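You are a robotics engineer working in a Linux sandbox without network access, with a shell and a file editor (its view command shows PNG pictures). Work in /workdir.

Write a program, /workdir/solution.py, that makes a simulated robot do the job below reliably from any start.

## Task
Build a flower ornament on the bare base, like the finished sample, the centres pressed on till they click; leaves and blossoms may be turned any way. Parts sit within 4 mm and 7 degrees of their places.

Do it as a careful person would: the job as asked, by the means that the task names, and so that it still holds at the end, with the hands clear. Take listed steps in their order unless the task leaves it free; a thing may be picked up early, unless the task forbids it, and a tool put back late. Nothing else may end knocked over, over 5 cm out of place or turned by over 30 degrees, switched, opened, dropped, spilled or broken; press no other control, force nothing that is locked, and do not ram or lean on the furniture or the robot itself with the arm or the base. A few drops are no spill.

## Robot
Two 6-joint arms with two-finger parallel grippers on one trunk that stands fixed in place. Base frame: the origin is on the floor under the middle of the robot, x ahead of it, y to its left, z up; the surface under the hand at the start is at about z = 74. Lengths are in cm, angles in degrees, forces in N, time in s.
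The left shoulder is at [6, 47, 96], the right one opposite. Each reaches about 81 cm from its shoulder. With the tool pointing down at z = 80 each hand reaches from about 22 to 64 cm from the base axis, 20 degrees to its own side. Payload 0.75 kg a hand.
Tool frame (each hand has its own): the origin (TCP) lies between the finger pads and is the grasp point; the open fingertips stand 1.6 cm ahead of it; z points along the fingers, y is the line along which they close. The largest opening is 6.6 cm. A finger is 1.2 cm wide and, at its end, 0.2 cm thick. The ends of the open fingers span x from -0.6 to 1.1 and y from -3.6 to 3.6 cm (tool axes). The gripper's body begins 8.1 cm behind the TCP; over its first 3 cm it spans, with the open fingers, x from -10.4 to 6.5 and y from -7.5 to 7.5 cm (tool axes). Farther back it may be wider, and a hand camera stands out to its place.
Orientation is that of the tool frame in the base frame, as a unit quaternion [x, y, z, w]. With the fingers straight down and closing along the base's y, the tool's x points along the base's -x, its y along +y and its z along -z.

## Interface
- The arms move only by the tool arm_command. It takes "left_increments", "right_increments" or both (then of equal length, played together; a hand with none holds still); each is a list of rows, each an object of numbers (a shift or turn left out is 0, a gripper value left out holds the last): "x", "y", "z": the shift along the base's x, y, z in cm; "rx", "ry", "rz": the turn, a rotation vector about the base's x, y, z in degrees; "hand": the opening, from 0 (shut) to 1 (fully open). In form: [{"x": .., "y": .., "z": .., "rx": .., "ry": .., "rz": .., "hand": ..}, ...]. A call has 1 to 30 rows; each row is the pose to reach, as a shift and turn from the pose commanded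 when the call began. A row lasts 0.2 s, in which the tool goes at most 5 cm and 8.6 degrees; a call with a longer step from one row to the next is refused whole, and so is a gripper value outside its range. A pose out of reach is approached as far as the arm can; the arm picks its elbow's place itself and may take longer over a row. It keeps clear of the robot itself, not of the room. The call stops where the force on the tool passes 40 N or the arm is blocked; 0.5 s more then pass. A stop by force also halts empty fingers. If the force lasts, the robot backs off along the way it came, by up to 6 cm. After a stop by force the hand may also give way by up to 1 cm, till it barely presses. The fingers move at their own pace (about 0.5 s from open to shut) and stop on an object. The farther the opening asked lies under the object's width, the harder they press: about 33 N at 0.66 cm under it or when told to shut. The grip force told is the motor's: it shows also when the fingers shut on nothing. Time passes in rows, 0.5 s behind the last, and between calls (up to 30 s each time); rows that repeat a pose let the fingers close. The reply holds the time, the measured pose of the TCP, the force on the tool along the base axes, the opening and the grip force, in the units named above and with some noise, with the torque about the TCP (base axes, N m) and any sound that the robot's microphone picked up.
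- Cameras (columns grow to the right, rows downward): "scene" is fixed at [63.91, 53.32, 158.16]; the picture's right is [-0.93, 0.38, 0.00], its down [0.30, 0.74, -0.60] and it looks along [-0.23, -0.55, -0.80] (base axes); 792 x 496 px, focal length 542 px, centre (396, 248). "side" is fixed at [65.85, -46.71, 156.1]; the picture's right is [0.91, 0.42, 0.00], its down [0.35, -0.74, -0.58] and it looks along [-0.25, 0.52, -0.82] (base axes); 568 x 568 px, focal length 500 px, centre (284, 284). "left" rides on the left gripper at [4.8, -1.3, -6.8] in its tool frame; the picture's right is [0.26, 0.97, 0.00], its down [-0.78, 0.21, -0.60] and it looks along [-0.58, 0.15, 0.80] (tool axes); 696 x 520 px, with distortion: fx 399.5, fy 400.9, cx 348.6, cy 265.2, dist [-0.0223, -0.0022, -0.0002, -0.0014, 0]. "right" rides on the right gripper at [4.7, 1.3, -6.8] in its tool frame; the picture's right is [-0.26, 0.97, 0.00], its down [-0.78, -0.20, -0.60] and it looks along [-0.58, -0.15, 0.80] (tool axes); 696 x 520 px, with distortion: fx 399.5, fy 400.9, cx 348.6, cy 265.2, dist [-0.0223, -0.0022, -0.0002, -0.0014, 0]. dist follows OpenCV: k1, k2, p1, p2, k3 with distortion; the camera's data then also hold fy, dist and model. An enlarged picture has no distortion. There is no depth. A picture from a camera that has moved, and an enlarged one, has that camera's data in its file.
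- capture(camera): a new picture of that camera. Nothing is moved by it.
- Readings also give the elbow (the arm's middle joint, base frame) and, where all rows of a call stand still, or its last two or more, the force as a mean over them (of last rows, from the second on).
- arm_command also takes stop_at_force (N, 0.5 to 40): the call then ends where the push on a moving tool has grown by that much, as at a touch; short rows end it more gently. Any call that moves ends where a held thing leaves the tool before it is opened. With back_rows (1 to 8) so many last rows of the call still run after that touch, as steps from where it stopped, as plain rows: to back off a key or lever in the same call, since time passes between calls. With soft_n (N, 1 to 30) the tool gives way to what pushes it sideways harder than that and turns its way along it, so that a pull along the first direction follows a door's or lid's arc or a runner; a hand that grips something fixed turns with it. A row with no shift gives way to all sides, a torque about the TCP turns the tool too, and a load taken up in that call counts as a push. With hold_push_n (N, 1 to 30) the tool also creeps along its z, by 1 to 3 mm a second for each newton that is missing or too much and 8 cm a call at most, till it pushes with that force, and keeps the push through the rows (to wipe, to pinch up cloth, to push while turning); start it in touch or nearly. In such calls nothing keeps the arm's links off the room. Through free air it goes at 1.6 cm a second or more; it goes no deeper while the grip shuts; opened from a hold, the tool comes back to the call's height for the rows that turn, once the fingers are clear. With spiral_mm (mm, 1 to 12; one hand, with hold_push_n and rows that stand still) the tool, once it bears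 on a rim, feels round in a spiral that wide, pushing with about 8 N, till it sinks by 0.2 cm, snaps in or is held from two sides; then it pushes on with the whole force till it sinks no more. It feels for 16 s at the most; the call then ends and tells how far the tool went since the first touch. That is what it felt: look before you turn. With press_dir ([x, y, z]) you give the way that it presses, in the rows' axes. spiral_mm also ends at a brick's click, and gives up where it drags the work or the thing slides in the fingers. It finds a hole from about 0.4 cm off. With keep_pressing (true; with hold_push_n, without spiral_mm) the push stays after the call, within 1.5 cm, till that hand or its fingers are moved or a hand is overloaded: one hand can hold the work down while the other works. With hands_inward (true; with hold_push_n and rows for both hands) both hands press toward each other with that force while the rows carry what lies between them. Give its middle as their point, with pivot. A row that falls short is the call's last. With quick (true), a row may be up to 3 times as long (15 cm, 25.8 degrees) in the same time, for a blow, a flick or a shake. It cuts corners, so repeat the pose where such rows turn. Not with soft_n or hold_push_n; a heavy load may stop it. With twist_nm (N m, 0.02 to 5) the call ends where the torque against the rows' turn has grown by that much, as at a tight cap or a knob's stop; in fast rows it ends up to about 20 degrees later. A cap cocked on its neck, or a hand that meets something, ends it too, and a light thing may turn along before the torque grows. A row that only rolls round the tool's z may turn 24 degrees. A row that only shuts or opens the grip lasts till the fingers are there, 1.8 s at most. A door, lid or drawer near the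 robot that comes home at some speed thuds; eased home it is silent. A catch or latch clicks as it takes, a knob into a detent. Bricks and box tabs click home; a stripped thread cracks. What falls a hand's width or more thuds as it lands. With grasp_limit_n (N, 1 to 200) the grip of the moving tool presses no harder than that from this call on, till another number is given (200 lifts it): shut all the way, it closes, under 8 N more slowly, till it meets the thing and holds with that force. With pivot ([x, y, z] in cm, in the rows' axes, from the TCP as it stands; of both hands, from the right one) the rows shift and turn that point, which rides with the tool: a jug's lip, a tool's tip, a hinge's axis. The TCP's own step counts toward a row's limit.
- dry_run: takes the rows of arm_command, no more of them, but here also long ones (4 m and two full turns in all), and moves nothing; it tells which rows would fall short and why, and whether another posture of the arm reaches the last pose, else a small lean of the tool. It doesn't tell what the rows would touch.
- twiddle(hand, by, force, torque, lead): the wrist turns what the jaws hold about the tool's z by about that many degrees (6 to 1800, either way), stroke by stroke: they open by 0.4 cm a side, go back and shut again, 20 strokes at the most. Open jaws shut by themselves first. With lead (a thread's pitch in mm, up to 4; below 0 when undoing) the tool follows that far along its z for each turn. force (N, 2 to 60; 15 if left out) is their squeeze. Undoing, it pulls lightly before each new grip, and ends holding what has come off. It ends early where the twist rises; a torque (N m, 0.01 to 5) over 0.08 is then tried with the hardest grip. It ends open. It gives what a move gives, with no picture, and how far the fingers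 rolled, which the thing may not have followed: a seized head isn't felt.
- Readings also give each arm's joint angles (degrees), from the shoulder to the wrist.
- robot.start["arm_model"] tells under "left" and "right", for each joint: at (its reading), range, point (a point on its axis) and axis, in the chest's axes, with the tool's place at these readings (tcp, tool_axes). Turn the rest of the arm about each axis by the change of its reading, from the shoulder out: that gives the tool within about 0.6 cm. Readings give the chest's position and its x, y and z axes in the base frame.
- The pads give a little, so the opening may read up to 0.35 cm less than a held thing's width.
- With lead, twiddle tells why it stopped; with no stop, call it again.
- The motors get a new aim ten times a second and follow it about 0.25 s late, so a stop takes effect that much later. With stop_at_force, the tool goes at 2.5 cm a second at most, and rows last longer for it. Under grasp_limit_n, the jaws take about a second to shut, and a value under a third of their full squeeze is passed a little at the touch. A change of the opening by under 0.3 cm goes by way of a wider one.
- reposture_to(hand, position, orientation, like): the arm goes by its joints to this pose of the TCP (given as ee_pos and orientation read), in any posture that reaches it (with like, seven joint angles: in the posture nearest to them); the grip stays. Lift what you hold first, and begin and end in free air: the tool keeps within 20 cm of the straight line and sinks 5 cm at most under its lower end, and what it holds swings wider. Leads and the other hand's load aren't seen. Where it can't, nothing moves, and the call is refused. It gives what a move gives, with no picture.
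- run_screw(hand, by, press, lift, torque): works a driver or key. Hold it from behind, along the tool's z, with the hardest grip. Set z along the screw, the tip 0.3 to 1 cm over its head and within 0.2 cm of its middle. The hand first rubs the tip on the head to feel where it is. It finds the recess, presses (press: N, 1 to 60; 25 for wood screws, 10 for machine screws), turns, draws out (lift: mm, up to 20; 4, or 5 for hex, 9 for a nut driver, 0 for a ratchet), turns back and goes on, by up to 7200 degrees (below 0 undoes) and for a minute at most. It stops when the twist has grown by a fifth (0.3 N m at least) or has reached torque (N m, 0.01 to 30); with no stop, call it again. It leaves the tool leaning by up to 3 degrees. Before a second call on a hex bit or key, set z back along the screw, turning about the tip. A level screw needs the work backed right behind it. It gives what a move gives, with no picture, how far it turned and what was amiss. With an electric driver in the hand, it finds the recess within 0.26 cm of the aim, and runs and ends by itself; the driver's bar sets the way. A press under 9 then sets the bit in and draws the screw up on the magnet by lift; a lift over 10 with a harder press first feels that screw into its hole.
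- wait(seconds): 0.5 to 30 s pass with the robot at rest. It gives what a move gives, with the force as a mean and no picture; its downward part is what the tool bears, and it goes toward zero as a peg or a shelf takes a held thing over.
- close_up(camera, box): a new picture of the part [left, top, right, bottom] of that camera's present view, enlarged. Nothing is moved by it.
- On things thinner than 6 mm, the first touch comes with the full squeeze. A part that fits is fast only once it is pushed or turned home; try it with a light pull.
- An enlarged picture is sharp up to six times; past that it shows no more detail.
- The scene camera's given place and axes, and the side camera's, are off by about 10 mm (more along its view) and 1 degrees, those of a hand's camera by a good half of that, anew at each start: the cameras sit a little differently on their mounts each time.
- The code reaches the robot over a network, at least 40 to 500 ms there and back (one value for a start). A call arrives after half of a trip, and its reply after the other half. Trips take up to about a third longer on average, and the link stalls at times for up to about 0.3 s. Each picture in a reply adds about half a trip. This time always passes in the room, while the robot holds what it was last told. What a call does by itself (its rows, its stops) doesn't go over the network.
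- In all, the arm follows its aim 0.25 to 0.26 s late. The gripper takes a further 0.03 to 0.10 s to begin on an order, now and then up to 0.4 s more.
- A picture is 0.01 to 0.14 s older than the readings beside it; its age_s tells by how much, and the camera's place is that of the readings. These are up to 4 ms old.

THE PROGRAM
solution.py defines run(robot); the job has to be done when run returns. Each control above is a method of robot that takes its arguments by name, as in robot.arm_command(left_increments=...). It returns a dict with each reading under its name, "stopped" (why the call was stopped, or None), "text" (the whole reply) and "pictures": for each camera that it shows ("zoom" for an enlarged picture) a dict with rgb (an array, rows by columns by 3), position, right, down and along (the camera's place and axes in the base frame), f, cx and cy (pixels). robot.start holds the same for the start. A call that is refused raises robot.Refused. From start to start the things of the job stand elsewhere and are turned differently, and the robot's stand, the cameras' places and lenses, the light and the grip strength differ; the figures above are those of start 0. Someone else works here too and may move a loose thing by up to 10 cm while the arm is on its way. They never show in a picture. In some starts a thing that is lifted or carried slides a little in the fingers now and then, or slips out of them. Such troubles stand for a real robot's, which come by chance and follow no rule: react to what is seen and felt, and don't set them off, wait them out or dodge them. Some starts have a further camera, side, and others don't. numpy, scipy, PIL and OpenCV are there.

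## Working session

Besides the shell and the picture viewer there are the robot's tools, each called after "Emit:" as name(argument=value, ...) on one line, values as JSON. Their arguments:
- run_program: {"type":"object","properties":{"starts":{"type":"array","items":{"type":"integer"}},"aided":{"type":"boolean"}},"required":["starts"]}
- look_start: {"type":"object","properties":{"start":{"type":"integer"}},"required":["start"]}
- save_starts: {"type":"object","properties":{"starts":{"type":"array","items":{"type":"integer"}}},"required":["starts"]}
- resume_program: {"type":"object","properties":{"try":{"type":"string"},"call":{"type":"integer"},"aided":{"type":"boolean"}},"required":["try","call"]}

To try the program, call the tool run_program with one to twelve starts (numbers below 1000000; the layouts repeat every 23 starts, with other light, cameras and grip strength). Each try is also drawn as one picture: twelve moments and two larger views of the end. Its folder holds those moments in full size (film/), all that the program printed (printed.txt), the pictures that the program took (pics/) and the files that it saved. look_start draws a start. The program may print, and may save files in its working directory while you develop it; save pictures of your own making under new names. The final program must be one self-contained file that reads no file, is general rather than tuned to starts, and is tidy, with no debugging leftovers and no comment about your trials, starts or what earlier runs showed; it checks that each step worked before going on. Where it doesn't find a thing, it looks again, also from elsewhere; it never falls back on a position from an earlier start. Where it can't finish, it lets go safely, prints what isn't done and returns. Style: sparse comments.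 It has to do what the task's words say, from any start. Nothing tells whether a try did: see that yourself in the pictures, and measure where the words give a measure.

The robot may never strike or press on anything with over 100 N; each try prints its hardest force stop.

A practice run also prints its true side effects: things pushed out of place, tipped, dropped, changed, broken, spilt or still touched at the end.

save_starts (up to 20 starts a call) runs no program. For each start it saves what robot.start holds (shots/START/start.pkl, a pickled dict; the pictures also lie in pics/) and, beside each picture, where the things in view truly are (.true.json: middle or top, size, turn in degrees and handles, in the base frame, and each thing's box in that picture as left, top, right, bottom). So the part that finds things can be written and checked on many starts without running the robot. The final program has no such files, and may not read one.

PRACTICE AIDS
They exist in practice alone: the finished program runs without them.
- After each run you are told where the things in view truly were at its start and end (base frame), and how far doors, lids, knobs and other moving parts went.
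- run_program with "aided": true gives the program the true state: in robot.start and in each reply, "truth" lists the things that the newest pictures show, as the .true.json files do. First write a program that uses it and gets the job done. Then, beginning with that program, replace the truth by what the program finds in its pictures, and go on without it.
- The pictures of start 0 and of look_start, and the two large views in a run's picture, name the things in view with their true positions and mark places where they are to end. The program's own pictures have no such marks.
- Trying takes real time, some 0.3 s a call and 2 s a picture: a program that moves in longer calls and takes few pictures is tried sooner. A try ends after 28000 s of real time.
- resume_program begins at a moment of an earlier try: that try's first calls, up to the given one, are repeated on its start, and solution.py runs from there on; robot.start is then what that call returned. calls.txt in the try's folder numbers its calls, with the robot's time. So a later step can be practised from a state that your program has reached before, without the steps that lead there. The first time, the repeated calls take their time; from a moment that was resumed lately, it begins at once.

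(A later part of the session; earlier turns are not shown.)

```bash
cd /workdir && cat src/00_head.py src/70_handling.py
```

```text
"""Builds the clay flower ornament: hearts on the pegs, then stem, leaf, blossom and centre for each flower.

Every part is located by fitting its outline to the pictures. One hand carries it, and both
hand cameras line it up with its place before it is lowered.
"""
import collections
import contextlib
import copy
import functools
import itertools
import math

import cv2
import numpy as np
from scipy.spatial import ConvexHull
from scipy.spatial.transform import Rotation

cv2.setNumThreads(1)

HANDS = ("left", "right")
UP = np.array([0.0, 0.0, 1.0])
TABLE = 74.0


class Failed(Exception):
    """A step did not work out; the caller may look again and retry."""


class FellShort(Failed):
    """An arm stopped well short of where it was sent, as it may where its wrist comes straight."""


# ---------------------------------------------------------------- geometry

def unit(v):
    return np.asarray(v, float) / (np.linalg.norm(v) + 1e-12)


def turn(rotvec):
    angle = math.hypot(*rotvec) + 1e-30
    x, y, z = (float(v) / angle for v in rotvec)
    c, s = math.cos(angle), math.sin(angle)
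    k = 1 - c
    return np.array([[c + x * x * k, x * y * k - z * s, x * z * k + y * s],
                     [x * y * k + z * s, c + y * y * k, y * z * k - x * s],
                     [x * z * k - y * s, y * z * k + x * s, c + z * z * k]])


def rotvec(R):
    cosine, axis = (R[0, 0] + R[1, 1] + R[2, 2] - 1) / 2, np.array([R[2, 1] - R[1, 2], R[0, 2] - R[2, 0], R[1, 0] - R[0, 1]]) / 2
    if cosine < -0.9:
        return Rotation.from_matrix(R).as_rotvec()
    sine = math.hypot(*axis) + 1e-30
    return axis * (math.atan2(sine, cosine) / sine)


def yawed(degrees):
    return turn([0, 0, np.radians(degrees)])


def pose(p=(0, 0, 0), R=np.eye(3)):
    T = np.zeros((4, 4))
    T[:3, :3], T[:3, 3], T[3, 3] = R, p, 1
    return T


def inverse(T):
    return pose(-T[:3, :3].T @ T[:3, 3], T[:3, :3].T)


def apply(T, points):
    return np.asarray(points, float) @ T[:3, :3].T + T[:3, 3]


def shifted(T, d):
    return pose(T[:3, 3] + d, T[:3, :3])


def heading(v):
    return np.degrees(np.arctan2(v[1], v[0]))


def toward(degrees):
    return np.array([np.cos(np.radians(degrees)), np.sin(np.radians(degrees)), 0.0])


def wrap(degrees, period=360.0):
    return (degrees + period / 2) % period - period / 2


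def angle_between(a, b):
    return np.degrees(np.arccos(np.clip(unit(a) @ unit(b), -1, 1)))


def swing(a, b):
    """The shortest rotation that takes direction a to direction b."""
    return turn(unit(np.cross(a, b)) * np.radians(angle_between(a, b)))


def flat(v):
    return float(np.hypot(v[0], v[1]))


def tool_axes(azimuth, tilt):
    """Fingers closing level, leaning by tilt from straight down toward the azimuth."""
    z = toward(azimuth) * np.sin(np.radians(tilt)) - UP * np.cos(np.radians(tilt))
    y = toward(azimuth + 90)
    return np.column_stack([np.cross(y, z), y, z])


# ---------------------------------------------------------------- taking a part

def forget(bench, part, why, fell=True):
    """Strikes out a part that is not where it was taken to be, and gives the failure to raise."""
    bench.last_seen = part.middle * [1, 1, 0] + TABLE * UP
    bench.parts.remove(part)
    if fell or part.length:
        bench.falls.append((part.sort, bench.last_seen))
    for arm in bench.arms:
        arm.held = None if arm.held is part else arm.held
    return Failed(f"{part} {why}")


def locate(bench, arm, part, radius, earlier=()):
    """Fits a part that is not held to a new picture of the hand camera."""
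    view, before = bench.look(arm), part.middle
    if radius:
        scan(view, part, radius, all_turns(part))
    matches = fit([(view, part)], (0.5, 0.3, 0.2, 0.12, 0.08, 0.05), earlier)
    sunk = max(0.0, TABLE - apply(part.T, part.shape.cloud)[:, 2].min())
    part.local, arm.anchor.local = shifted(part.local, sunk * UP), shifted(arm.anchor.local, sunk * UP)
    (share, length), strain = agreement(view, part), np.linalg.norm(difference(arm.anchor.prior, arm.anchor.T)[:3])
    log("  locate", part.kind, part.T[:3, 3], heading(part.T[:3, 0]), share, length, likelihood(view, part), "lean", angle_between(part.T[:3, 2], UP), "anchor", difference(arm.anchor.prior, arm.anchor.T)[:3])  #D
    show("locate", view, [part])  #D
    if radius and part.kind == "centre":
        share = likelihood(view, part)
    if share < (0.55 if radius else 0.35) or length < 2 * part.shape.radius ** 0.5 or strain > 0.95:
        arm.anchor = None
        bench.misses.append((part.sort, before))
        raise forget(bench, part, "is not where it was taken to be", fell=False)
    view.cache.clear()
    return matches


def unsettle(part, play):
    """Lets the next fit move a held part in the fingers by about so many cm."""
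    part.assume(part.local, doubt(play, (15 * play, 15 * play, 40 * play), apply(inverse(part.local), PAD)))


def check_hold(bench, arm):
    """Measures how the held part sits in the fingers, seeking it farther and farther from where it sat."""
    part, before = arm.held, arm.held.local
    if not arm.holding:
        raise forget(bench, part, "is not in the fingers")
    view, found = bench.look(arm), []
    for play, radius in ((0.1, 0), (0.1, 0.75), (0.25, 0.75), (0.6, 1.8)):
        part.local = before
        unsettle(part, play)
        if radius:
            scan(view, part, radius, np.arange(-60, 61, 10) * (1 if part.kind == "leaf" else 0.4) if PERIOD[part.kind] else (0,))
        fit([(view, part)], (1.5 * play, play, 0.15, 0.08, 0.05))
        share = agreement(view, part)[0]
        found.append((share - 0.15 * play - 0.05 * (radius > 0), part.local))
        if share > 0.87:
            break
    share, part.local = max(found, key=lambda pair: pair[0])
    log("  hold", arm.opening, difference(before, part.local) * [1, 1, 1, 57, 57, 57], np.array([f[0] for f in found]))  #D
    show("hold", view, [part])  #D
    if share < 0.35:
        part.local = before
        raise Failed(f"{part} does not sit in the fingers as it should")


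def seize(arm, part, inside):
    """Lowers the open fingers round a part and shuts them; inside is the tool's pose in the part's frame."""
    goal, opening = inverse(arm.bias) @ part.T @ inside, arm.opening
    if not arm.land(goal, PAD):
        arm.slide(shifted(goal, 3 * UP))
        raise Failed(f"the fingers did not get round {part}")
    log("  at part", apply(goal, PAD) - apply(arm.T, PAD))  #D
    if part.kind == "leaf":  # its pointed shape shoots out of a hard grip that is askew
        arm.grip(0, 4)
        if not (2.1 < arm.opening < 2.6 or arm.opening > 5.5):
            log("  askew", arm.opening)  #D
            arm.grip(opening)
            arm.slide(shifted(arm.T, 3 * UP))
            raise Failed(f"{part} did not come to rest between the fingers")
    arm.grip(0, 18 if part.kind == "leaf" else 200)
    local = inverse(arm.bias @ arm.T) @ part.T
    arm.held, arm.width, part.parent, part.fallen = part, arm.opening, arm.frame, False
    part.local = shifted(local, [0, inverse(inside)[1, 3] - local[1, 3], 0])
    arm.bodies()


def approach(bench, arm, part, inside, opening):
    """Brings the fingers over a part, and finds it exactly; till it is struck out, this counts as a setback."""
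    planned, room = part.T @ inside, bench.room(arm, opening, [part], alone=True)
    lookout = lookout_over(room, planned)
    bench.setbacks.append((part.sort, arm, planned))
    if lookout is None:
        raise Failed(f"there is no free way to {part}")
    bench.make_way(arm, [lookout, arm.kin.solve(planned)])
    bench.travel(arm, lookout, opening)
    part.unsure(0.8)
    matches = locate(bench, arm, part, 2.5)
    change, joints = difference(planned, part.T @ inside), arm.kin.solve(part.T @ inside)
    if (np.linalg.norm(change * [1, 1, 1, 4, 4, 4]) > 1.8 or ease(arm.kin, joints, 8) < NEVER
            or room.clearance(joints, working=True) < -0.3):
        bench.setbacks.pop()
        raise Failed(f"{part} lies otherwise than planned")
    arm.slide(shifted(inverse(arm.bias) @ part.T @ inside, 2.2 * UP), rest=2)
    locate(bench, arm, part, 0, matches)


def take(bench, arm, part, hold, tilt):
    inside, width = grasp(part, hold, tilt)
    approach(bench, arm, part, inside, opening_for(width))
    room = bench.room(arm, opening_for(width), [part], alone=True)
    lower = [grasp(part, hold, tilt, high)[0] for high in (0, 0.5) if tilt > 33]
    seize(arm, part, next((T for T in lower if merit(room, part.T @ T) > -4), inside))
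    arm.slide(shifted(arm.T, (4.6 if part.length else 2.5) * UP), step=0.6)
    check_hold(bench, arm)
    bench.setbacks.pop()


def drag(bench, part, way):
    """Sets a corner of the shut fingertips in the part's hole and draws it along the table."""
    arm, inside, tip = way.arm, hook(part, way.along, way.tilt), FINGER_ENDS[0]
    approach(bench, arm, part, inside, opening_for(0))
    arm.grip(0)
    goal = shifted(inverse(arm.bias) @ part.T @ inside, -0.15 * UP)
    arm.settle(shifted(goal, 1.1 * UP), tip, 0.15, 0.3)
    arm.slide(goal, step=0.3)
    log("  hooked", apply(goal, tip) - apply(arm.T, tip), arm.force)  #D
    arm.slide(shifted(goal, way.shift), step=0.4)
    log("  dragged", apply(goal, tip) + way.shift - apply(arm.T, tip), arm.force)  #D
    arm.slide(shifted(arm.T, 3 * UP), step=0.6)
    part.local = intended = shifted(part.local, way.shift)
    part.unsure(0.8)
    locate(bench, arm, part, 4)
    if flat(part.T[:3, 3] - intended[:3, 3]) < flat(way.shift) / 2:
        bench.setbacks.pop()


def camera_postures(arm, place, sides, rises, distances):
    """Postures that point the hand camera at a place, from so far round, so steeply down and so far off."""
    for side, rise, far in itertools.product(sides, rises, distances):
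        azimuth = radial(arm, place) + side
        camera = place + far * (np.sin(np.radians(rise)) * UP - np.cos(np.radians(rise)) * toward(azimuth))
        R = tool_axes(azimuth - 0.3 * side, 66 - rise)
        yield arm.kin.solve(pose(camera - R @ arm.mount[:3, 3], R))


def viewpoint(bench, arm, part):
    """A posture from which a hand that holds a stem has a part in plain view."""
    room, found = bench.room(arm, alone=True), []
    for joints in camera_postures(arm, part.middle, range(-45, 46, 15), (30, 40, 50, 60), (20, 24, 28, 33, 38)):
        if ease(arm.kin, joints) > NEVER and room.clearance(joints) > 2:
            tool = arm.kin.forward(joints)
            blockers = [body for body in bench.things() if body is not arm.held] + [Body(tool @ arm.held.local, shape=arm.held.shape)]
            view = View(bench.lenses[arm.hand], Body(tool @ arm.mount), 1, blockers)
            found.append((np.log(len(outline(view, part, 1.0)[0]) + 1) + 0.1 * ease(arm.kin, joints), joints))
    if not found:
        raise Failed(f"there is no free view of {part}")
    return max(found, key=lambda pair: pair[0])[1]


def rake(bench, arm, part):
    """Draws a part nearer with the foot of the held stem, stroke by stroke, till the fingers can get at it."""
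    stem = arm.held
    for strokes in range(7):
        bench.travel(arm, viewpoint(bench, arm, part))
        check_hold(bench, arm)
        part.unsure(1.5)
        locate(bench, arm, part, 3.5)
        planner, inside = Planner(bench, part, None), inverse(stem.local)
        value, tool, shift = stroke(planner.room(arm, 0.0), part, inside)
        log("  stroke", value, shift, flat(part.middle - arm.kin.shoulder))  #D
        if strokes == 6 or value < NEVER or not bench.remote(part) or best_merit(planner.takings()) > FAIR or planner.drags(FAIR):
            break
        goal = inverse(arm.bias) @ tool
        bench.make_way(arm, [arm.kin.solve(tool)])
        bench.travel(arm, arm.kin.solve(shifted(tool, 3.5 * UP)))
        if arm.land(goal, stem.local[:3, 3]):
            for share, up in ((0.15, 0.4), (0.4, 0.1), (0.7, 0), (1, 0)):  # the foot dips as the joints turn back
                arm.slide(shifted(goal, share * shift + up * UP), step=0.4)
                log("  raked", apply(arm.bias @ arm.T, stem.local[:3, 3]), apply(tool, stem.local[:3, 3]) + share * shift, arm.force)  #D
            part.local = shifted(part.local, 0.6 * shift)
        arm.slide(shifted(arm.T, 3.5 * UP), step=0.6)


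# ---------------------------------------------------------------- lining a part up with its seat

def loosen(bodies):
    """Lets the next fit find anew how these parts lean on the base or on each other."""
    for body in bodies:
        if isinstance(body, Part):
            body.assume(body.local, doubt(0.04, (1.5, 1.5, 3)))


class Sighting:
    """Views of a held part and of its seat, fitted together."""

    def __init__(self, bench, arm, seat):
        self.bench, self.arm, self.seat, self.part = bench, arm, seat, arm.held
        self.matches, self.lines, self.eyes, self.stands = [], [], [], []
        self.fixed = {name: Body(camera.T, doubt(0.3, 0.05)) for name, camera in bench.fixed.items()}
        self.targets = own_bodies(bench, seat) + [bench.base] * (seat.on is bench.base)
        unsettle(self.part, 0.1)
        loosen(self.targets)

    @property
    def mouth(self):
        return apply(self.seat.T, self.seat.travel * UP)

    def frame(self):
        own = apply(self.part.T, self.part.shape.cloud)
        return np.vstack([own, self.mouth + corners(np.array([-3.5, -3.5, -5.5]), np.array([3.5, 3.5, 1]))])

    def promise(self, camera, blockers):
        """From 0 to 1, how much a camera at this pose would show of the part and the seat where they meet."""
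        view = View(dict(rgb=np.zeros((300, 400, 0)), f=260, cx=200, cy=150), Body(camera), np.ones(3), blockers)
        view.camera.local = camera @ pose(R=swing(UP, apply(inverse(camera), self.mouth)))
        view.f = 12 * np.linalg.norm(camera[:3, 3] - self.mouth)
        lengths = []
        for bodies, around in (([self.part], self.part.T[:3, 3]), (self.targets, self.mouth)):
            points = np.vstack([outline(view, body, 3.0)[0] for body in bodies])
            lengths.append(0.25 * np.sum(np.linalg.norm(points - around, axis=1) < 3.4))
        return min(1.0, min(lengths) / 5)

    def look(self, eye):
        """Adds a view to the fit, if it shows both the part and the seat as they should be."""
        view = self.bench.look(eye, None if eye is self.arm else self.frame())
        view.camera = self.fixed.get(eye, view.camera)
        held = Twin(self.part)
        movable = {b.origin: b.local for body in [held, view.camera] + self.targets for b in body.chain()}
        slack = (0.8, 0.5, 0.32, 0.2, 0.12, 0.08, 0.05)[eye in self.eyes:]
        matches = fit([(view, body) for body in [held] + self.targets], slack, self.matches)
        shares, lengths = np.transpose([agreement(view, body) for body in self.targets])
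        part_seen, seat_seen = agreement(view, held)[0] > 0.45, shares @ lengths > max(2.5, 0.55 * lengths.sum())
        lower_end = np.prod(agreement(view, held, held.T[:3, 3]))
        show("sight", view, [held] + self.targets)  #D
        rep = (np.array(agreement(view, held)), lower_end, shares, lengths)  #D
        view.cache.clear()
        if part_seen and seat_seen:
            self.matches += matches
        else:
            for body, local in movable.items():
                body.local = local
        if part_seen and seat_seen and lower_end > 1.5:
            self.lines.append(unit(self.mouth - view.camera.T[:3, 3]))
            self.eyes += [eye] * (eye not in self.eyes)
        log("  sight", getattr(eye, "hand", eye), *rep, part_seen and seat_seen, "off", self.offset(), "hand", difference(self.part.prior, self.part.local) * [1, 1, 1, 57, 57, 57], "lean", np.degrees(self.seat.T[:2, 2]))  #D
        return part_seen and seat_seen

    @staticmethod
    def vagueness(lines):
        """How ill these lines of sight fix a level offset: 1 for two at right angles, more for worse."""
        lines = [line for i, line in enumerate(lines) if all(angle_between(line, other) > 8 for other in lines[:i])]
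        grip = sum((np.eye(3) - np.outer(line, line) for line in lines), 0.01 * np.eye(3))
        return np.linalg.eigvalsh(np.linalg.inv(grip)[:2, :2])[-1]

    def watcher_posture(self):
        """Where the other hand's camera adds most to what has been seen."""
        bench, mouth, found = self.bench, self.mouth, []
        watcher = bench.other(self.arm)
        lowered = self.arm.kin.solve(shifted(self.arm.T, self.seat.T[:3, 3] - self.part.T[:3, 3]), self.arm.joints)
        room = bench.room(watcher, other_also_at=[q for q in [lowered] if q is not None])
        for joints in [watcher.joints, *camera_postures(watcher, mouth, range(-60, 61, 15), (14, 26, 38, 50), (22, 30, 40))]:
            comfort = ease(watcher.kin, joints, 0)
            if comfort > NEVER:
                camera = watcher.kin.forward(joints) @ watcher.mount
                seen, far = in_sight(camera, np.array([mouth, self.part.T[:3, 3]]))
                line = unit(mouth - camera[:3, 3])
                new = all(angle_between(line, mouth - stand) > 10 for stand in self.stands)
                if new and seen.all() and camera[2, 3] > TABLE + 12 and room.clearance(joints) > 2.5:
                    gain = np.log(self.vagueness(self.lines + [line])) if self.lines else 0.0
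                    found.append((0.5 * comfort - gain - far[0] / 60 - 0.4 * np.abs(joints - watcher.joints).max(), joints, camera))
        blockers = [b for b in bench.blockers() if b.parent is not watcher.frame and b.shape is not LINK]
        found = sorted(found, key=lambda way: -way[0])[:25]
        found = [(value + 2.5 * self.promise(camera, blockers), joints) for value, joints, camera in found]
        for _, joints in sorted(found, key=lambda way: -way[0])[:4]:
            if room.plain_route(watcher.joints, joints) is not None:
                return joints

    def gather(self):
        """Looks till the part's offset from its seat is known in both level directions."""
        bench, watcher = self.bench, self.bench.other(self.arm)
        self.look(self.arm)
        for name, camera in self.fixed.items():
            if self.promise(camera.T, bench.blockers()) > 0.7:
                self.look(name)
        for _ in range(3):
            joints = self.watcher_posture() if self.vagueness(self.lines) > 2.5 else None
            if joints is None:
                break
            if np.abs(joints - watcher.joints).max() > 0.01:
                bench.travel(watcher, joints)
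            self.stands.append((watcher.T @ watcher.mount)[:3, 3])
            self.look(watcher)
        if not self.lines:
            raise Failed(f"{self.part} could not be seen against its seat")

    def again(self):
        """Looks once more from the same places, for the part may have shifted in the fingers; tells whether it was seen."""
        self.matches = [m for m in self.matches if m["body"].origin is not self.part]
        unsettle(self.part, 0.12)
        return any([self.look(eye) for eye in self.eyes])

    def offset(self):
        """Where the part is now, in the seat's frame."""
        self.arm.bodies()
        return apply(inverse(self.seat.T), self.part.T[:3, 3])


# ---------------------------------------------------------------- putting a part on

class Insertion(Sighting):
    """Brings a held part down on its seat at a given turn, learning how far from its aim the arm lands."""

    def __init__(self, bench, arm, seat, yaw):
        super().__init__(bench, arm, seat)
        self.yaw, self.trim, self.gain = yaw, np.zeros(3), 0.85

    def goal(self, height):
        """The tool's pose, by the readings, that holds the part in line with its seat and so far over it."""
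        return inverse(self.arm.bias) @ self.seat.T @ pose(height * UP, yawed(self.yaw)) @ inverse(self.part.local)

    def dip(self, top, bottom, rise=True, aside=np.zeros(3)):
        """Gives the height over the seat that the part comes down to."""
        goal, end = shifted(self.goal(bottom), aside), self.part.local[:3, 3]
        self.arm.descend(shifted(goal, self.trim), top - bottom, rise)
        if not self.arm.holding:
            raise Failed(f"{self.part} has slipped out")
        if bottom > self.seat.rim:
            miss = apply(goal, end) - apply(self.arm.T, end)
            if miss[2] < -1.1:
                raise Failed(f"something holds {self.part} up")
            self.trim, self.gain = np.clip(self.trim + self.gain * miss, -0.7, 0.7), 0.55
        log("  dip", bottom - self.seat.rim, self.offset() - self.seat.rim * UP, "trim", self.trim, self.arm.force)  #D
        return self.offset()[2]

    def enter(self):
        """Dips the part, more and more to the sides, till it goes in over the rim; it hovers to be looked at before each dip."""
        rim, inward = self.seat.rim, radial(self.arm, self.mouth) + 180
        stiff = self.seat.host is self.bench.base  # a stem on the base's rim, or a heart on its peg, does not slip in by itself
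        self.dip(self.seat.travel + 1.55, self.seat.travel + 0.65)
        for attempt in range(7):
            if not self.again():
                return False
            self.dip(rim + 1.25 if attempt else self.seat.travel + 1.25, rim + 0.5)
            aside = 0.025 * attempt * (attempt > 1) * toward(137 * attempt) + 0.1 * stiff * toward(inward)
            if self.dip(rim + 0.8, rim - 0.5, aside=aside) > rim - 0.28 and stiff:
                self.arm.stir(inward)
                log("  stir", self.offset() - rim * UP, self.arm.force)  #D
            if self.offset()[2] < rim - 0.28:
                return True
            self.dip(rim + 1.4, rim + 0.6)
        return False

    def lower(self):
        """Slides the part down in short goes, so that it is not forced where it sticks; gives the height that is left."""
        height = self.offset()[2]
        for _ in range(6):
            before, height = height, self.dip(height, max(-0.25, height - 1.2), rise=False)
            if height < 0.15 or height > before - 0.1:
                break
        return height

    def straighten(self):
        """Brings the stem under the held part upright."""
        stem = self.seat.host
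        if stem is not self.bench.base:
            stem.local = stem.seat.local @ pose(R=yawed(heading(stem.local[:3, 0])))
            way = (self.seat.T[:3, 3] - apply(self.seat.T, self.offset())) * [1, 1, 0]
            self.arm.settle(shifted(self.arm.T, way), self.part.local[:3, 3], 0.25, 0.4, tries=2)
            log("  straighten", way)  #D

    def run(self):
        """Tells whether the part is on its seat or, having slipped out over it, may be."""
        self.arm.heard = ""
        try:
            self.gather()
            if not self.enter() or self.lower() > self.seat.rim - 0.4:
                return False
            if self.seat.kind == "centre":
                self.arm.press((7, 11))
            self.straighten()
            return True
        except Failed as error:
            log("FAILED in insertion", error)  #D
            print(f"Trying again: {error}.")
            self.arm.rest()
            return not self.arm.holding


def release(arm, host, local, lift):
    """Opens the fingers and draws them up; the part stays at this pose on its host."""
    part = arm.held
    arm.grip(opening_for(max(arm.opening, arm.width) + 0.1))
    arm.held, part.parent, part.local, part.score = None, host, local, 1.0
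    arm.slide(shifted(arm.T, lift * UP), step=0.6)


def inspect(bench, eyes, part, seat, least):
    """How far over its seat a part sits that has been let go; least is how well it has to show there."""
    bodies, seated, views = list(dict.fromkeys([part] + own_bodies(bench, seat))), part.local, []
    frame = apply(seat.T, corners(np.array([-4, -4, -5]), np.array([4, 4, 2 + (part.length or 0)])))
    for some in (eyes, [name for name in bench.fixed if name not in eyes]):
        part.local = seated
        loosen(bodies)
        part.assume(seated, doubt((0.05, 0.05, 0.3), (2, 2, 6)))
        views += [bench.look(eye, frame) for eye in some]
        for view in views:
            view.camera = view.camera if view.camera.parent else Body(view.camera.T, doubt(0.3, 0.05))
        pairs = list(itertools.product(views, bodies + [bench.base] * (seat.on is bench.base)))
        fit(pairs, (0.5, 0.3, 0.2, 0.12, 0.08, 0.05))
        (share, length), height = mean_agreement(views, part), difference(seated, part.local)[2]
        log("  inspect", share, length, height, "lean", np.degrees(part.T[:2, 2]), np.degrees(seat.T[:2, 2]), np.ravel([agreement(view, part) for view in views]))  #D
        if share > 0.6 and length > 3 and height < 0.25:
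            break
    for view in views: show("inspect", view, bodies)  #D
    if share < least and length > 3:
        raise forget(bench, part, "did not stay on its seat")
    return height


def push_home(arm, centre):
    """Presses on the top of a centre with shut fingertips."""
    arm.grip(0)
    R = arm.T[:3, :3]
    tip = FINGER_ENDS[np.argmin(FINGER_ENDS @ R[2])]
    goal = pose(apply(inverse(arm.bias) @ centre.T, 2 * centre.shape.middle) - R @ tip, R)
    arm.settle(shifted(goal, 0.7 * UP), tip, 0.12, 0.3)
    log("  push", apply(goal, tip) - apply(arm.T, tip))  #D
    arm.slide(shifted(goal, -0.1 * UP), step=0.3)
    arm.press((5, 9, 14, 20))
    arm.slide(shifted(arm.T, 2 * UP), step=0.6)


def hover(bench, arm, seat):
    """Carries the held part over a seat; gives the turn at which it is to go on."""
    part = arm.held
    room = bench.room(arm, opening_for(arm.opening), [part] + own_bodies(bench, seat), alone=True)
    value, yaw = placement(room, inverse(part.local), seat)
    if value < NEVER:
        raise Failed(f"{part} can't be put on as it is held")
    seated = seat.T @ pose(R=yawed(yaw)) @ inverse(part.local)
    above = arm.kin.solve(shifted(seated, (seat.travel + 1.6) * UP))
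    bench.make_way(arm, [above, arm.kin.solve(seated)])
    bench.travel(arm, above)
    check_hold(bench, arm)
    return yaw


def put(bench, arm, seat):
    """Puts the held part on a seat and lets go; tells whether it is fast there."""
    part = arm.held
    for _ in range(4):
        yaw = hover(bench, arm, seat)
        if seat.on is None:
            arm.descend(seat.T @ pose(-0.2 * UP, yawed(yaw)) @ inverse(part.local), 1.8, rise=False)
            arm.bodies()
            release(arm, None, on_table(part.T), 2.5)
            return False
        insertion = Insertion(bench, arm, seat, yaw)
        if insertion.run():
            slipped, inside, eyes = not arm.holding, inverse(part.local), list(dict.fromkeys([arm] + insertion.eyes[-1:]))
            release(arm, seat.host, seat.local @ pose(R=yawed(yaw)), seat.travel + 2)
            height = inspect(bench, eyes, part, seat, 0.5 if slipped else 0.3)
            for _ in range(3):
                if seat.kind == "centre" and not arm.clicked:
                    push_home(arm, part)
                    height = inspect(bench, eyes, part, seat, 0.3)
            if seat.kind == "centre" or height < 0.35:
                part.local = shifted(part.local, -height * UP)
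                return seat.kind != "centre" or arm.clicked
            seize(arm, part, inside)
        arm.slide(insertion.goal(seat.travel + 1.6), step=0.6)
        if not insertion.lines:
            for each in (bench.other(arm), arm):
                bench.park(each)
            bench.check_base()
    raise Failed(f"{part} did not go on")


def put_down(bench, arm):
    """Lays the held part on a free spot of the table, as flat as the hand allows, and leaves it to be found anew."""
    part, options = arm.held, []
    room = bench.room(arm, opening_for(arm.opening), [part], alone=True)
    others = room.balls[:, :3] * [1, 1, 0] + TABLE * UP
    for spot, side, tilt in itertools.product(free_spots(bench, part, 12), range(-75, 76, 25), range(-40, 56, 6)):
        T = resting(part.shape, spot, tool_axes(radial(arm, spot) + side, tilt) @ part.local[:3, :3])
        tool, half = T @ inverse(part.local), (part.length or 1) / 2 * toward(heading(T[:3, 2]))
        value = min(merit(room, shifted(tool, up * UP)) for up in (0.2, 2.5))
        if value > NEVER:
            gap = segment_distance(others, spot - half, spot + half).min()
            options.append((value - 8 * apply(T, part.shape.middle)[2] - 40 * ramp(gap, 4, 0) ** 2, tool))
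    if not options:
        raise Failed(f"there is no place to put {part} down")
    tool = max(options, key=lambda option: option[0])[1]
    bench.travel(arm, arm.kin.solve(shifted(tool, 2.5 * UP)))
    arm.descend(tool, 2.5, rise=False)
    arm.bodies()
    release(arm, None, part.T, 3)
    forget(bench, part, "was put down")
```

```bash
cd /workdir && cat src/60_planning.py
```

```text
# ---------------------------------------------------------------- choosing how to hold and to place

PAD = np.array([0.55, 0, 1.35])
FINGER_ENDS = np.array([(0.92, 0, 1.66), (-0.08, 0, 1.66)])
FAIR, NEVER = -3.2, -50.0
Way = collections.namedtuple("Way", "merit arm hold tilt to")
Drag = collections.namedtuple("Drag", "merit arm along tilt shift")


def ranked(ways):
    return sorted((way for way in ways if way.merit > NEVER), key=lambda way: -way.merit)


def best_merit(ways):
    return max([NEVER] + [way.merit for way in ways])


class Seat:
    """A place for a part: its pose on the base, on a stem's seat or on the table, how far it slides on, and how far in a close fit."""

    def __init__(self, kind, colour, on, local, travel, length=None):
        self.kind, self.colour, self.on, self.local, self.travel, self.length = kind, colour, on, local, travel, length
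        self.part, self.after, self.firm, self.turns = None, None, False, kind != "heart" and on is not None
        self.rim = travel - SHOULDER * (kind == "leaf" and on is not None)

    @property
    def host(self):
        return self.on.part if isinstance(self.on, Seat) else self.on

    @property
    def T(self):
        return self.local if self.on is None else (self.host or self.on).T @ self.local

    @property
    def ready(self):
        return self.part is None and (self.after is None or self.after.part is not None)

    def takes(self, part):
        return part.seat is None and part.sort == (self.kind, self.colour, self.length)

    def __str__(self):
        if isinstance(self.on, Seat):
            return f"the {self.kind} on {self.on}"
        return f"the {self.length} cm stem" if self.length else f"the {self.colour} {self.kind}"


def seats_on(base):
    seats = [Seat("heart", colour, base, pose([*peg, BASE_TOP]), PEG_TOP - BASE_TOP) for peg, colour in HEARTS]
    for hole, length, colour in FLOWERS:
        stem = Seat("stem", "green", base, pose([*hole, FOOT]), BASE_TOP - FOOT, length)
        seats += [stem, Seat("leaf", "green", stem, pose([0, 0, length - COLLAR]), COLLAR),
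                  Seat("blossom", colour, stem, pose([0, 0, length - SHOULDER]), SHOULDER),
                  Seat("centre", "yellow", stem, pose([0, 0, length - SHOULDER + BLOSSOM_HEIGHT]), SHOULDER - BLOSSOM_HEIGHT)]
        for before, seat in zip(seats[-4:], seats[-3:]):
            seat.after = before
    return seats


def holds(part):
    """Ways to take hold: the direction of approach in the part's frame, where along it the pads touch, and a merit."""
    if part.kind == "blossom":
        return [(36 * k, 0.57 * (-1) ** k, 0.0) for k in range(10)]
    if part.kind == "leaf":
        askew = {0: 0.0, 14: -0.15, 27: -0.9, 40: -2.5, 55: -3.5, 70: -3.5, 90: -2.0}
        return sorted({((end + side * off) % 360, 0.0, askew[off]) for end in (0, 180) for side in (1, -1) for off in askew})
    if part.kind == "heart":
        lobes = [(end + 11 * k, 0.64 * np.sign(end), -0.6 * abs(k)) for end in (90, -90) for k in range(-2, 3)]
        flanks = [(along + 14 * k, -0.39 * np.sign(along), -0.8 * abs(k)) for along in (42, 138, -42, -138) for k in (0, 1, -1)]
        return lobes + flanks + [(along, -0.7 * np.sign(along), -2.0) for along in (16, 164, -16, -164)]
    return [(along, 0.0, 0.0) for along in range(0, 360, 12)]


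def tilts(part, finely=False):
    """How the fingers may lean against the part's axis, each with its merit."""
    best, span, usual = (40, 45, (15, 27, 38, 47, 55, 63, 72, 82)) if part.length else (24, 24, (0, 10, 19, 26, 32, 37, 42, 48))
    return [(tilt, -min(2.0, ((tilt - best) / span) ** 2)) for tilt in (range(-8, 86, 4 if part.awry else 1) if finely else usual)]


def grasp(part, hold, tilt, high=1.0):
    """The tool's pose in the part's frame, and the width between the fingers; leaning fingers may grip high, to clear more."""
    along, at, _ = hold
    R = tool_axes(along, tilt)
    if part.length:
        return pose((part.length - 3.7) * UP - R @ PAD, R), 1.17
    across = np.vstack(part.shape.pieces) @ R[:, 1]
    at += 0.3 * ramp(tilt, 5, 35) if part.kind == "leaf" else 0.12 * ramp(tilt, 30, 42)
    place = at * toward(along) + (across.max() + across.min()) / 2 * R[:, 1] - R @ PAD
    low, more = {"centre": (0.38, 0.12 + 0.22 * ramp(tilt, 41, 45)), "heart": (0.35, 0.23),
                 "blossom": (0.25, 0.2), "leaf": (0.16, 0.1)}[part.kind]
    place[2] = low + more * high * (part.kind == "centre" or ramp(tilt, 33, 41)) - (FINGER_ENDS @ R[2]).min()
    return pose(place, R), float(np.ptp(across))


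def hook(part, along, tilt):
    """The tool's pose in the part's frame, with a corner of the shut fingertips in its hole."""
    R = tool_axes(along, tilt)
    return pose(part.shape.holes[0].mean(0) - 0.3 * UP - R @ FINGER_ENDS[0], R)


def opening_for(width):
    return min(6.6, width + 1.4)


def merit(room, T, near=None):
    """How good a pose is to work in: 0 at best, under NEVER where it will not do."""
    joints = room.arm.kin.solve(T, near)
    comfort = ease(room.arm.kin, joints)
    if comfort < NEVER:
        return comfort
    gap = room.clearance(joints, working=True)
    return -99.0 if gap < -0.15 else comfort - 2.5 * ramp(gap, 1.3, 0.1) ** 2 - 4 * ramp(gap, 0.1, -0.15)


def lookout_over(room, T):
    """A posture back from a grasp, from which the hand camera shows the part and the way to it is free."""
    along, kin = toward(heading(T[:3, 1]) - 90), room.arm.kin
    slope, near = np.degrees(np.arctan2(-T[2, 2], T[:3, 2] @ along)) - 36, kin.solve(T)
    for more, far in ((22, 7.5), (36, 7.5), (10, 7.5), (48, 7.5), (30, 5.0), (55, 5.0)):
        rise = np.radians(slope + more)
        back = far * (np.sin(rise) * UP - np.cos(rise) * along)
        path = (kin.solve(shifted(T, share * back + (1 - share) * 2.2 * UP), near) for share in (1, 0.66, 0.33))
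        if all(ease(kin, joints, 0) > NEVER and room.clearance(joints) > least for joints, least in zip(path, (0.8, 0.4, 0.2))):
            return kin.solve(shifted(T, back), near)


def stroke(room, part, inside):
    """The best way to draw a part nearer with the foot of a held stem: its merit, the tool's pose behind the part, and the shift.
    inside is the tool's pose in the stem's frame."""
    place, best = part.middle * [1, 1, 0] + (TABLE + 0.35) * UP, (-99.0, None, None)
    cloud = apply(part.T, np.vstack(part.shape.pieces)) - place
    for veer in range(-60, 61, 15):
        back, side = yawed(radial(room.arm, place) + veer).T[:2]
        behind = np.max(cloud @ back - 2 * np.maximum(np.abs(cloud @ side) - 0.7, 0))
        foot, shift = place + (behind + 1.6) * back, -4.5 * back
        crowding = (8 * ramp(room.leeway(np.array([[*foot, 0.6]]), np.linspace(0, shift, 6)), 1.0, 0)
                    + 8 * ramp(room.leeway(balls_of([part]), np.linspace(0.3 * shift, 0.8 * shift, 3)), 1.5, -0.3) ** 2)
        worth, outward = 5 * (np.cos(np.radians(veer)) - 1) - 1.5 * behind - crowding, radial(room.arm, foot)
        for lean in range(0, 31, 5) if crowding < 8 else ():
            R = turn(-np.radians(lean) * toward(outward + 90)) @ yawed(outward + 90 - heading(inside[:3, 1]))
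            tool = pose(foot, R) @ inside
            if worth + merit(room, tool) > max(NEVER, best[0]):
                value = min(merit(room, shifted(tool, share * shift + up * UP)) for share in (0, 0.5, 1) for up in (0, 3.5))
                best = max(best, (worth + value - (lean / 25) ** 2, tool, shift), key=lambda way: way[0])
    return best


class Planner:
    """Weighs the ways in which one part can be taken to its seat."""

    def __init__(self, bench, part, seat):
        self.bench, self.part, self.seat = bench, part, seat
        self.rooms, self.grasps = {}, {}

    def grasp(self, hold, tilt):
        if (hold, tilt) not in self.grasps:
            self.grasps[hold, tilt] = grasp(self.part, hold, tilt)
        return self.grasps[hold, tilt]

    def room(self, arm, width, seat=None, finished=False):
        key = (arm, round(width, 1), seat if seat and seat.on else None, finished)
        if key not in self.rooms:
            without = [self.part] + [each.held for each in self.bench.arms] + own_bodies(self.bench, seat)
            self.rooms[key] = self.bench.room(arm, opening_for(width), without, alone=True, finished=finished)
        return self.rooms[key]

    def taking(self, arm, hold, tilt, T, finished):
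        """The merit of a hold on the part at a pose, as things stand or with the ornament finished."""
        inside, width = self.grasp(hold, tilt)
        room = self.room(arm, width, None, finished)
        value = merit(room, T @ inside)
        if value > NEVER:
            value = min(value, *(merit(room, shifted(T @ inside, up * UP)) for up in (1.5, 3)))
        if value < NEVER or lookout_over(room, T @ inside) is None:
            return -99.0
        return value - self.bench.setback(self.part, arm, T @ inside) - 4 * abs((T @ inside)[2, 1])

    def putting(self, arm, hold, tilt, seat):
        inside, width = self.grasp(hold, tilt)
        return placement(self.room(arm, width, seat), inside, seat)[0]

    def takings(self, finished=False, finely=False):
        """For each arm and tilt, the best few holds on the part where it is; the best of all first."""
        ways = []
        for arm, (tilt, liking) in itertools.product(self.bench.arms, tilts(self.part, finely or self.part.awry)):
            found = [(self.taking(arm, hold, tilt, self.part.T, finished) + hold[2] + liking, hold) for hold in holds(self.part)]
            found = sorted(found, reverse=True)[:6 if self.part.kind == "heart" else 1]
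            ways += [Way(value, arm, hold, tilt, None) for value, hold in found]
        return ranked(ways) if best_merit(ways) > -4.5 or finely or finished or self.part.awry else self.takings(finely=True)

    def direct(self, takings):
        return ranked(Way(way.merit + self.putting(way.arm, way.hold, way.tilt, self.seat), *way[1:4], self.seat) for way in takings)

    def ways(self, to_seat=True):
        """Ways to the seat, or to a stop on the way there; the best first."""
        takings = self.takings()
        ways = self.direct(takings) if to_seat else []
        if best_merit(ways) > FAIR:
            return ways
        return (self.drags(best_merit(takings)) if best_merit(takings) < FAIR else []) or ranked(ways + self.relays(takings))

    def drags(self, to_beat):
        """Ways to draw the part along the table by its hole, to where it is easier to take."""
        part, ways = self.part, []
        if not part.shape.holes or part.awry or part.T[2, 3] > TABLE + 1:
            return ways
        place = part.T[:3, 3]
        nearest = min(self.bench.arms, key=lambda arm: flat(place - arm.kin.shoulder))
        for veer, far in itertools.product(range(-60, 61, 30), (2.0, 3.5, 5.0, 7.0)):
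            shift = -far * toward(radial(nearest, place) + veer)
            if self.room(nearest, 0.0).leeway(balls_of([part]), np.linspace(0.3 * shift, shift, 4)) < 0.6:
                continue
            hooks = ranked(self.hooking(arm, radial(arm, place) + side - heading(part.T[:3, 0]), tilt, shift) for arm in self.bench.arms
                           for side, tilt in itertools.product(range(-24, 25, 12), range(26, 55, 2)))
            then = max(self.taking(arm, hold, tilt, shifted(part.T, shift), False) + hold[2] + liking for arm in self.bench.arms
                       for tilt, liking in tilts(part) for hold in holds(part)) if hooks else NEVER
            ways += [way._replace(merit=then + 0.3 * way.merit) for way in hooks[:1] if then + 0.3 * way.merit > to_beat]
        return ranked(ways)

    def hooking(self, arm, along, tilt, shift):
        room, tool = self.room(arm, 0.0), self.part.T @ hook(self.part, along, tilt)
        value = min(merit(room, shifted(tool, step)) for step in (0 * UP, 3 * UP, shift / 2, shift, shift + 3 * UP))
        if value > NEVER and lookout_over(room, tool) is None:
            value = -99.0
        return Drag(value - self.bench.setback(self.part, arm, tool), arm, along, tilt, shift)

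    def relays(self, takings):
        last = ranked(Way(self.putting(arm, hold, tilt, self.seat) + hold[2] + liking, arm, hold, tilt, self.seat)
                      for arm in self.bench.arms for tilt, liking in tilts(self.part)
                      for hold in holds(self.part)[:1 if self.seat.turns else None])[:4]
        ways = []
        for stop in self.stops() if last and takings else ():
            there = ranked(Way(way.merit + self.putting(way.arm, way.hold, way.tilt, stop), *way[1:4], stop) for way in takings[:10])
            if there:
                on = max(way.merit + self.taking(way.arm, hold, way.tilt, stop.T, stop.on is None) + hold[2] * self.seat.turns
                         for way in last for hold in (holds(self.part) if self.seat.turns else [way.hold]))
                ways.append(there[0]._replace(merit=0.6 * (there[0].merit + on) - 2.2 if on > NEVER else on))
        return ranked(ways)

    def stops(self):
        """Places to put the part down on the way: empty holes for a stem, free spots on the table for the others."""
        bench, part = self.bench, self.part
        if part.length:
            stems = [p.T[:3, 3] for p in bench.parts if p.length]
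            stops = [Seat("stem", "green", bench.base, pose([*hole, FOOT]), BASE_TOP - FOOT, part.length)
                     for hole, n, _ in FLOWERS if n != part.length]
            return [stop for stop in stops if min(flat(stop.T[:3, 3] - at) for at in stems) > 2]
        turns = {"heart": range(0, 360, 20), "leaf": range(0, 180, 15), "blossom": (0, 12, 24), "centre": (0,)}[part.kind]
        stops = [Seat(part.kind, part.colour, None, pose(spot, yawed(yaw)), 0.0) for spot in free_spots(bench, part) for yaw in turns]
        for stop in stops:
            stop.turns = part.kind == "centre"
        return stops


def free_spots(bench, part, count=6):
    """The roomiest places on the table for a part, handy to both arms."""
    balls = balls_of([body for body in bench.things() if body is not part])
    grid = table_grid(1.0).reshape(-1, 3)
    grid = np.array([p for p in grid if 22 < p[0] < 58 and abs(p[1]) < 25 and bench.floor(p) == TABLE])
    gap = np.array([(np.linalg.norm(balls[:, :2] - spot[:2], axis=1) - balls[:, 3]).min() for spot in grid]) - min(part.shape.radius, 3)
    far = np.linalg.norm((grid[:, :2] - [30, 0]) * [0.7, 1], axis=1)
    worth = np.where(gap > min(1, gap.max() - 1), np.minimum(gap, 3.5) - 0.1 * far, -99)
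    spots = []
    while len(spots) < count and worth.max() > NEVER:
        spots.append(grid[np.argmax(worth)])
        worth[np.linalg.norm(grid - spots[-1], axis=1) < 7] = -99
    return spots


def own_bodies(bench, seat):
    """What the fingers straddle or just clear, by design, when they work at a seat."""
    if seat is None or seat.on is None:
        return []
    if seat.kind == "heart":
        return [min(bench.pegs, key=lambda peg: flat(peg.T[:3, 3] - seat.T[:3, 3]))]
    return [p for p in bench.parts if p is seat.host or (p.parent is seat.host and seat.host is not bench.base and seat.host)]


def placement(room, inside, seat):
    """The merit of the best turn for a part on its seat, and that turn; inside is the tool's pose in the part's frame."""
    T, best = seat.T, (-99.0, 0.0)
    natural = radial(room.arm, T[:3, 3]) + 90 - heading((T @ inside)[:3, 1])
    for yaw in natural + np.arange(-72, 73, 9) if seat.turns else (0.0,):
        tool = T @ pose(R=yawed(yaw)) @ inside
        value = merit(room, tool)
        if value > best[0]:
            near = room.arm.kin.solve(tool)
            value = min([value] + [merit(room, shifted(tool, up * UP), near) for up in (seat.travel / 2 + 0.5, seat.travel + 2)])
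            best = max(best, (value, yaw))
    return best
```

```bash
cd /workdir && ls runs | tail -14; grep -n -E "MOVE|FAILED|NO WAY|  !|askew|stroke" runs/035_start124/log.txt | cut -c1-200; cat a.txt b.txt
```

```text
034_start22
034_start4
035_start115
035_start116
035_start117
035_start118
035_start119
035_start120
035_start121
035_start122
035_start123
035_start124
035_start125
035_start149
156:[48 60] MOVE the red heart [37.34 -7.76 74.  ] -1.23 right (90, np.float64(0.64), -0.0) 32 to the red heart 
177:[77 125] MOVE the orange heart [28.52  2.64 74.  ] -0.38 right (-90, np.float64(-0.64), -0.0) 10 to the orange heart 
194:[101 164] MOVE the yellow centre [58.81  1.   73.99] -3.83 left (324, 0.0, 0.0) 37 to [ 34. -14.  74.] 
204:[118 203] MOVE the 9.6 cm stem [35.02 13.89 74.82] -0.23 right (84, 0.0, 0.0) 38 to the 9.6 cm stem 
242:[163 284] MOVE the green leaf [27.13 -5.12 74.  ] -0.01 right (180, 0.0, 0.0) 26 to the leaf on the 9.6 cm stem 
264:[192 336] MOVE the white blossom [ 34.72 -30.52  73.98] -0.01 right (180, -0.57, 0.0) 26 to the blossom on the 9.6 cm stem 
286:[221 382] MOVE the yellow centre [ 33.9  -14.05  74.  ] -0.01 right (324, 0.0, 0.0) 26 to the centre on the 9.6 cm stem 
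304:[244 422]   ! right None heard: snap 1.76
308:[251 428] MOVE the 11.6 cm stem [29.67 13.96 74.82] -0.10 left (192, 0.0, 0.0) 27 to the 11.6 cm stem 
328:[279 476] MOVE the green leaf [36.26 -0.82 73.99] -0.06 left (0, 0.0, 0.0) 26 to the leaf on the 11.6 cm stem 
350:[307 521] MOVE the pink blossom [20.24  6.8  74.02] -0.31 left (216, 0.57, 0.0) 32 to the blossom on the 11.6 cm stem 
370:[333 561] MOVE the yellow centre [54.55 19.85 73.99] -0.01 left (312, 0.0, 0.0) 26 to the centre on the 11.6 cm stem 
388:[356 598]   ! left None heard: snap 1.78
392:[361 602] MOVE the 13.6 cm stem [45.78 13.73 74.8 ] -0.83 right (72, 0.0, 0.0) 55 to the 13.6 cm stem 
447:[430 742]   ! right None heard: thud 2.56
450:[435 744] FAILED the 13.6 cm stem did not stay on its seat
462:[453 780] NO WAY the 13.6 cm stem [array([ 60.54, -10.55,  73.71])]
463:[453 780] MOVE the 15.6 cm stem [39.93 14.03 74.9 ] -0.70 right (60, 0.0, 0.0) 38 to the 15.6 cm stem raking
472:[465 804]   stroke -2.48 [-0.17 -4.5  -0.  ] 65.73
484:[482 831] MOVE the 13.6 cm stem [ 60.2  -10.76  74.57] -3.16 right (24, 0.0, 0.0) 84 to the 13.6 cm stem 
494:[494 857] FAILED the 13.6 cm stem is not in the fingers
502:[512 890] NO WAY the 13.6 cm stem [array([ 59.66, -10.88,  74.43])]
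503:[512 890] MOVE the 15.6 cm stem [51.05 -2.31 74.9 ] -0.02 right (60, 0.0, 0.0) 38 to the 15.6 cm stem raking
512:[524 912]   stroke -0.26 [-1.29 -4.31 -0.  ] 66.31
517:[531 925]   stroke -0.73 [-0.15 -4.5  -0.  ] 66.11
522:[538 938]   stroke -1.03 [-0.15 -4.5  -0.  ] 66.14
527:[545 952]   stroke -1.27 [-0.14 -4.5  -0.  ] 66.20
532:[552 966]   stroke -1.38 [-0.15 -4.5  -0.  ] 66.19
537:[559 982]   stroke -1.45 [-0.14 -4.5  -0.  ] 66.18
542:[566 997]   stroke 0.03 [-1.3  -4.31 -0.  ] 66.35
567:[595 1046] MOVE the 13.6 cm stem [ 60.14 -10.4   74.56] -3.74 right (36, 0.0, 0.0) 76 to the 13.6 cm stem 
587:[625 1107] MOVE the green leaf [ 44.64 -27.87  74.  ] -0.01 right (180, 0.0, 0.0) 26 to the leaf on the 13.6 cm stem 
608:[654 1170] MOVE the purple blossom [ 58.97 -21.06  73.99] -0.09 right (108, -0.57, 0.0) 26 to the blossom on the 13.6 cm stem 
628:[679 1209] MOVE the yellow centre [42.42 19.74 74.  ] -2.23 left (240, 0.0, 0.0) 19 to [37.  0. 74.] 
640:[697 1248] MOVE the yellow centre [36.84 -0.25 74.  ] -0.01 right (84, 0.0, 0.0) 26 to the centre on the 13.6 cm stem 
655:[717 1285]   ! right None heard: snap 1.75
659:[722 1289] MOVE the green leaf [34.6  25.22 73.98] -0.83 left (166, 0.0, -0.15) 37 to the leaf on the 15.6 cm stem 
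681:[751 1336] MOVE the blue blossom [ 26.13 -15.54  74.02] -0.16 right (216, 0.57, 0.0) 32 to the blossom on the 15.6 cm stem 
702:[781 1385] MOVE the yellow centre [30.76 19.17 73.98] -0.71 left (252, 0.0, 0.0) 37 to the centre on the 15.6 cm stem 
718:[803 1425]   ! left None heard: snap 1.78
1/5 L16 heart [62. -8.] -> [67.7 -5.2] yaw -52 far 74.6 at0 rake(15.6,1) seat-4.0/48 ok 65s
2/6 L17 centre [66. 12.] -> [59.2 11.6] yaw 15 far 63.9 at17 seat-4.3/48 ok 39s
1/1 L19 leaf [60. 12.] -> [62.2  7.1] yaw -72 far 69.0 rake-OTHER(15.6,2) at15 relay-3.1/37 seat-0.0/26 LEFT the centre on the 15.6 cm stem 84s
2/3 L12 leaf [31.  1.] -> [23.2 -1.6] yaw -85 far 48.6 at7 relay-3.8/26 ok 34s
3/14 L6 centre [56.  8.] -> [56.  -1.2] yaw 4 far 67.8 at3 relay-3.8/32 ok 17s
4/34 L15 blossom [59. -6.] -> [57.7  3.3] yaw 21 far 67.6 at4 drag-1.7 seat-0.4/26 ok 21s
```

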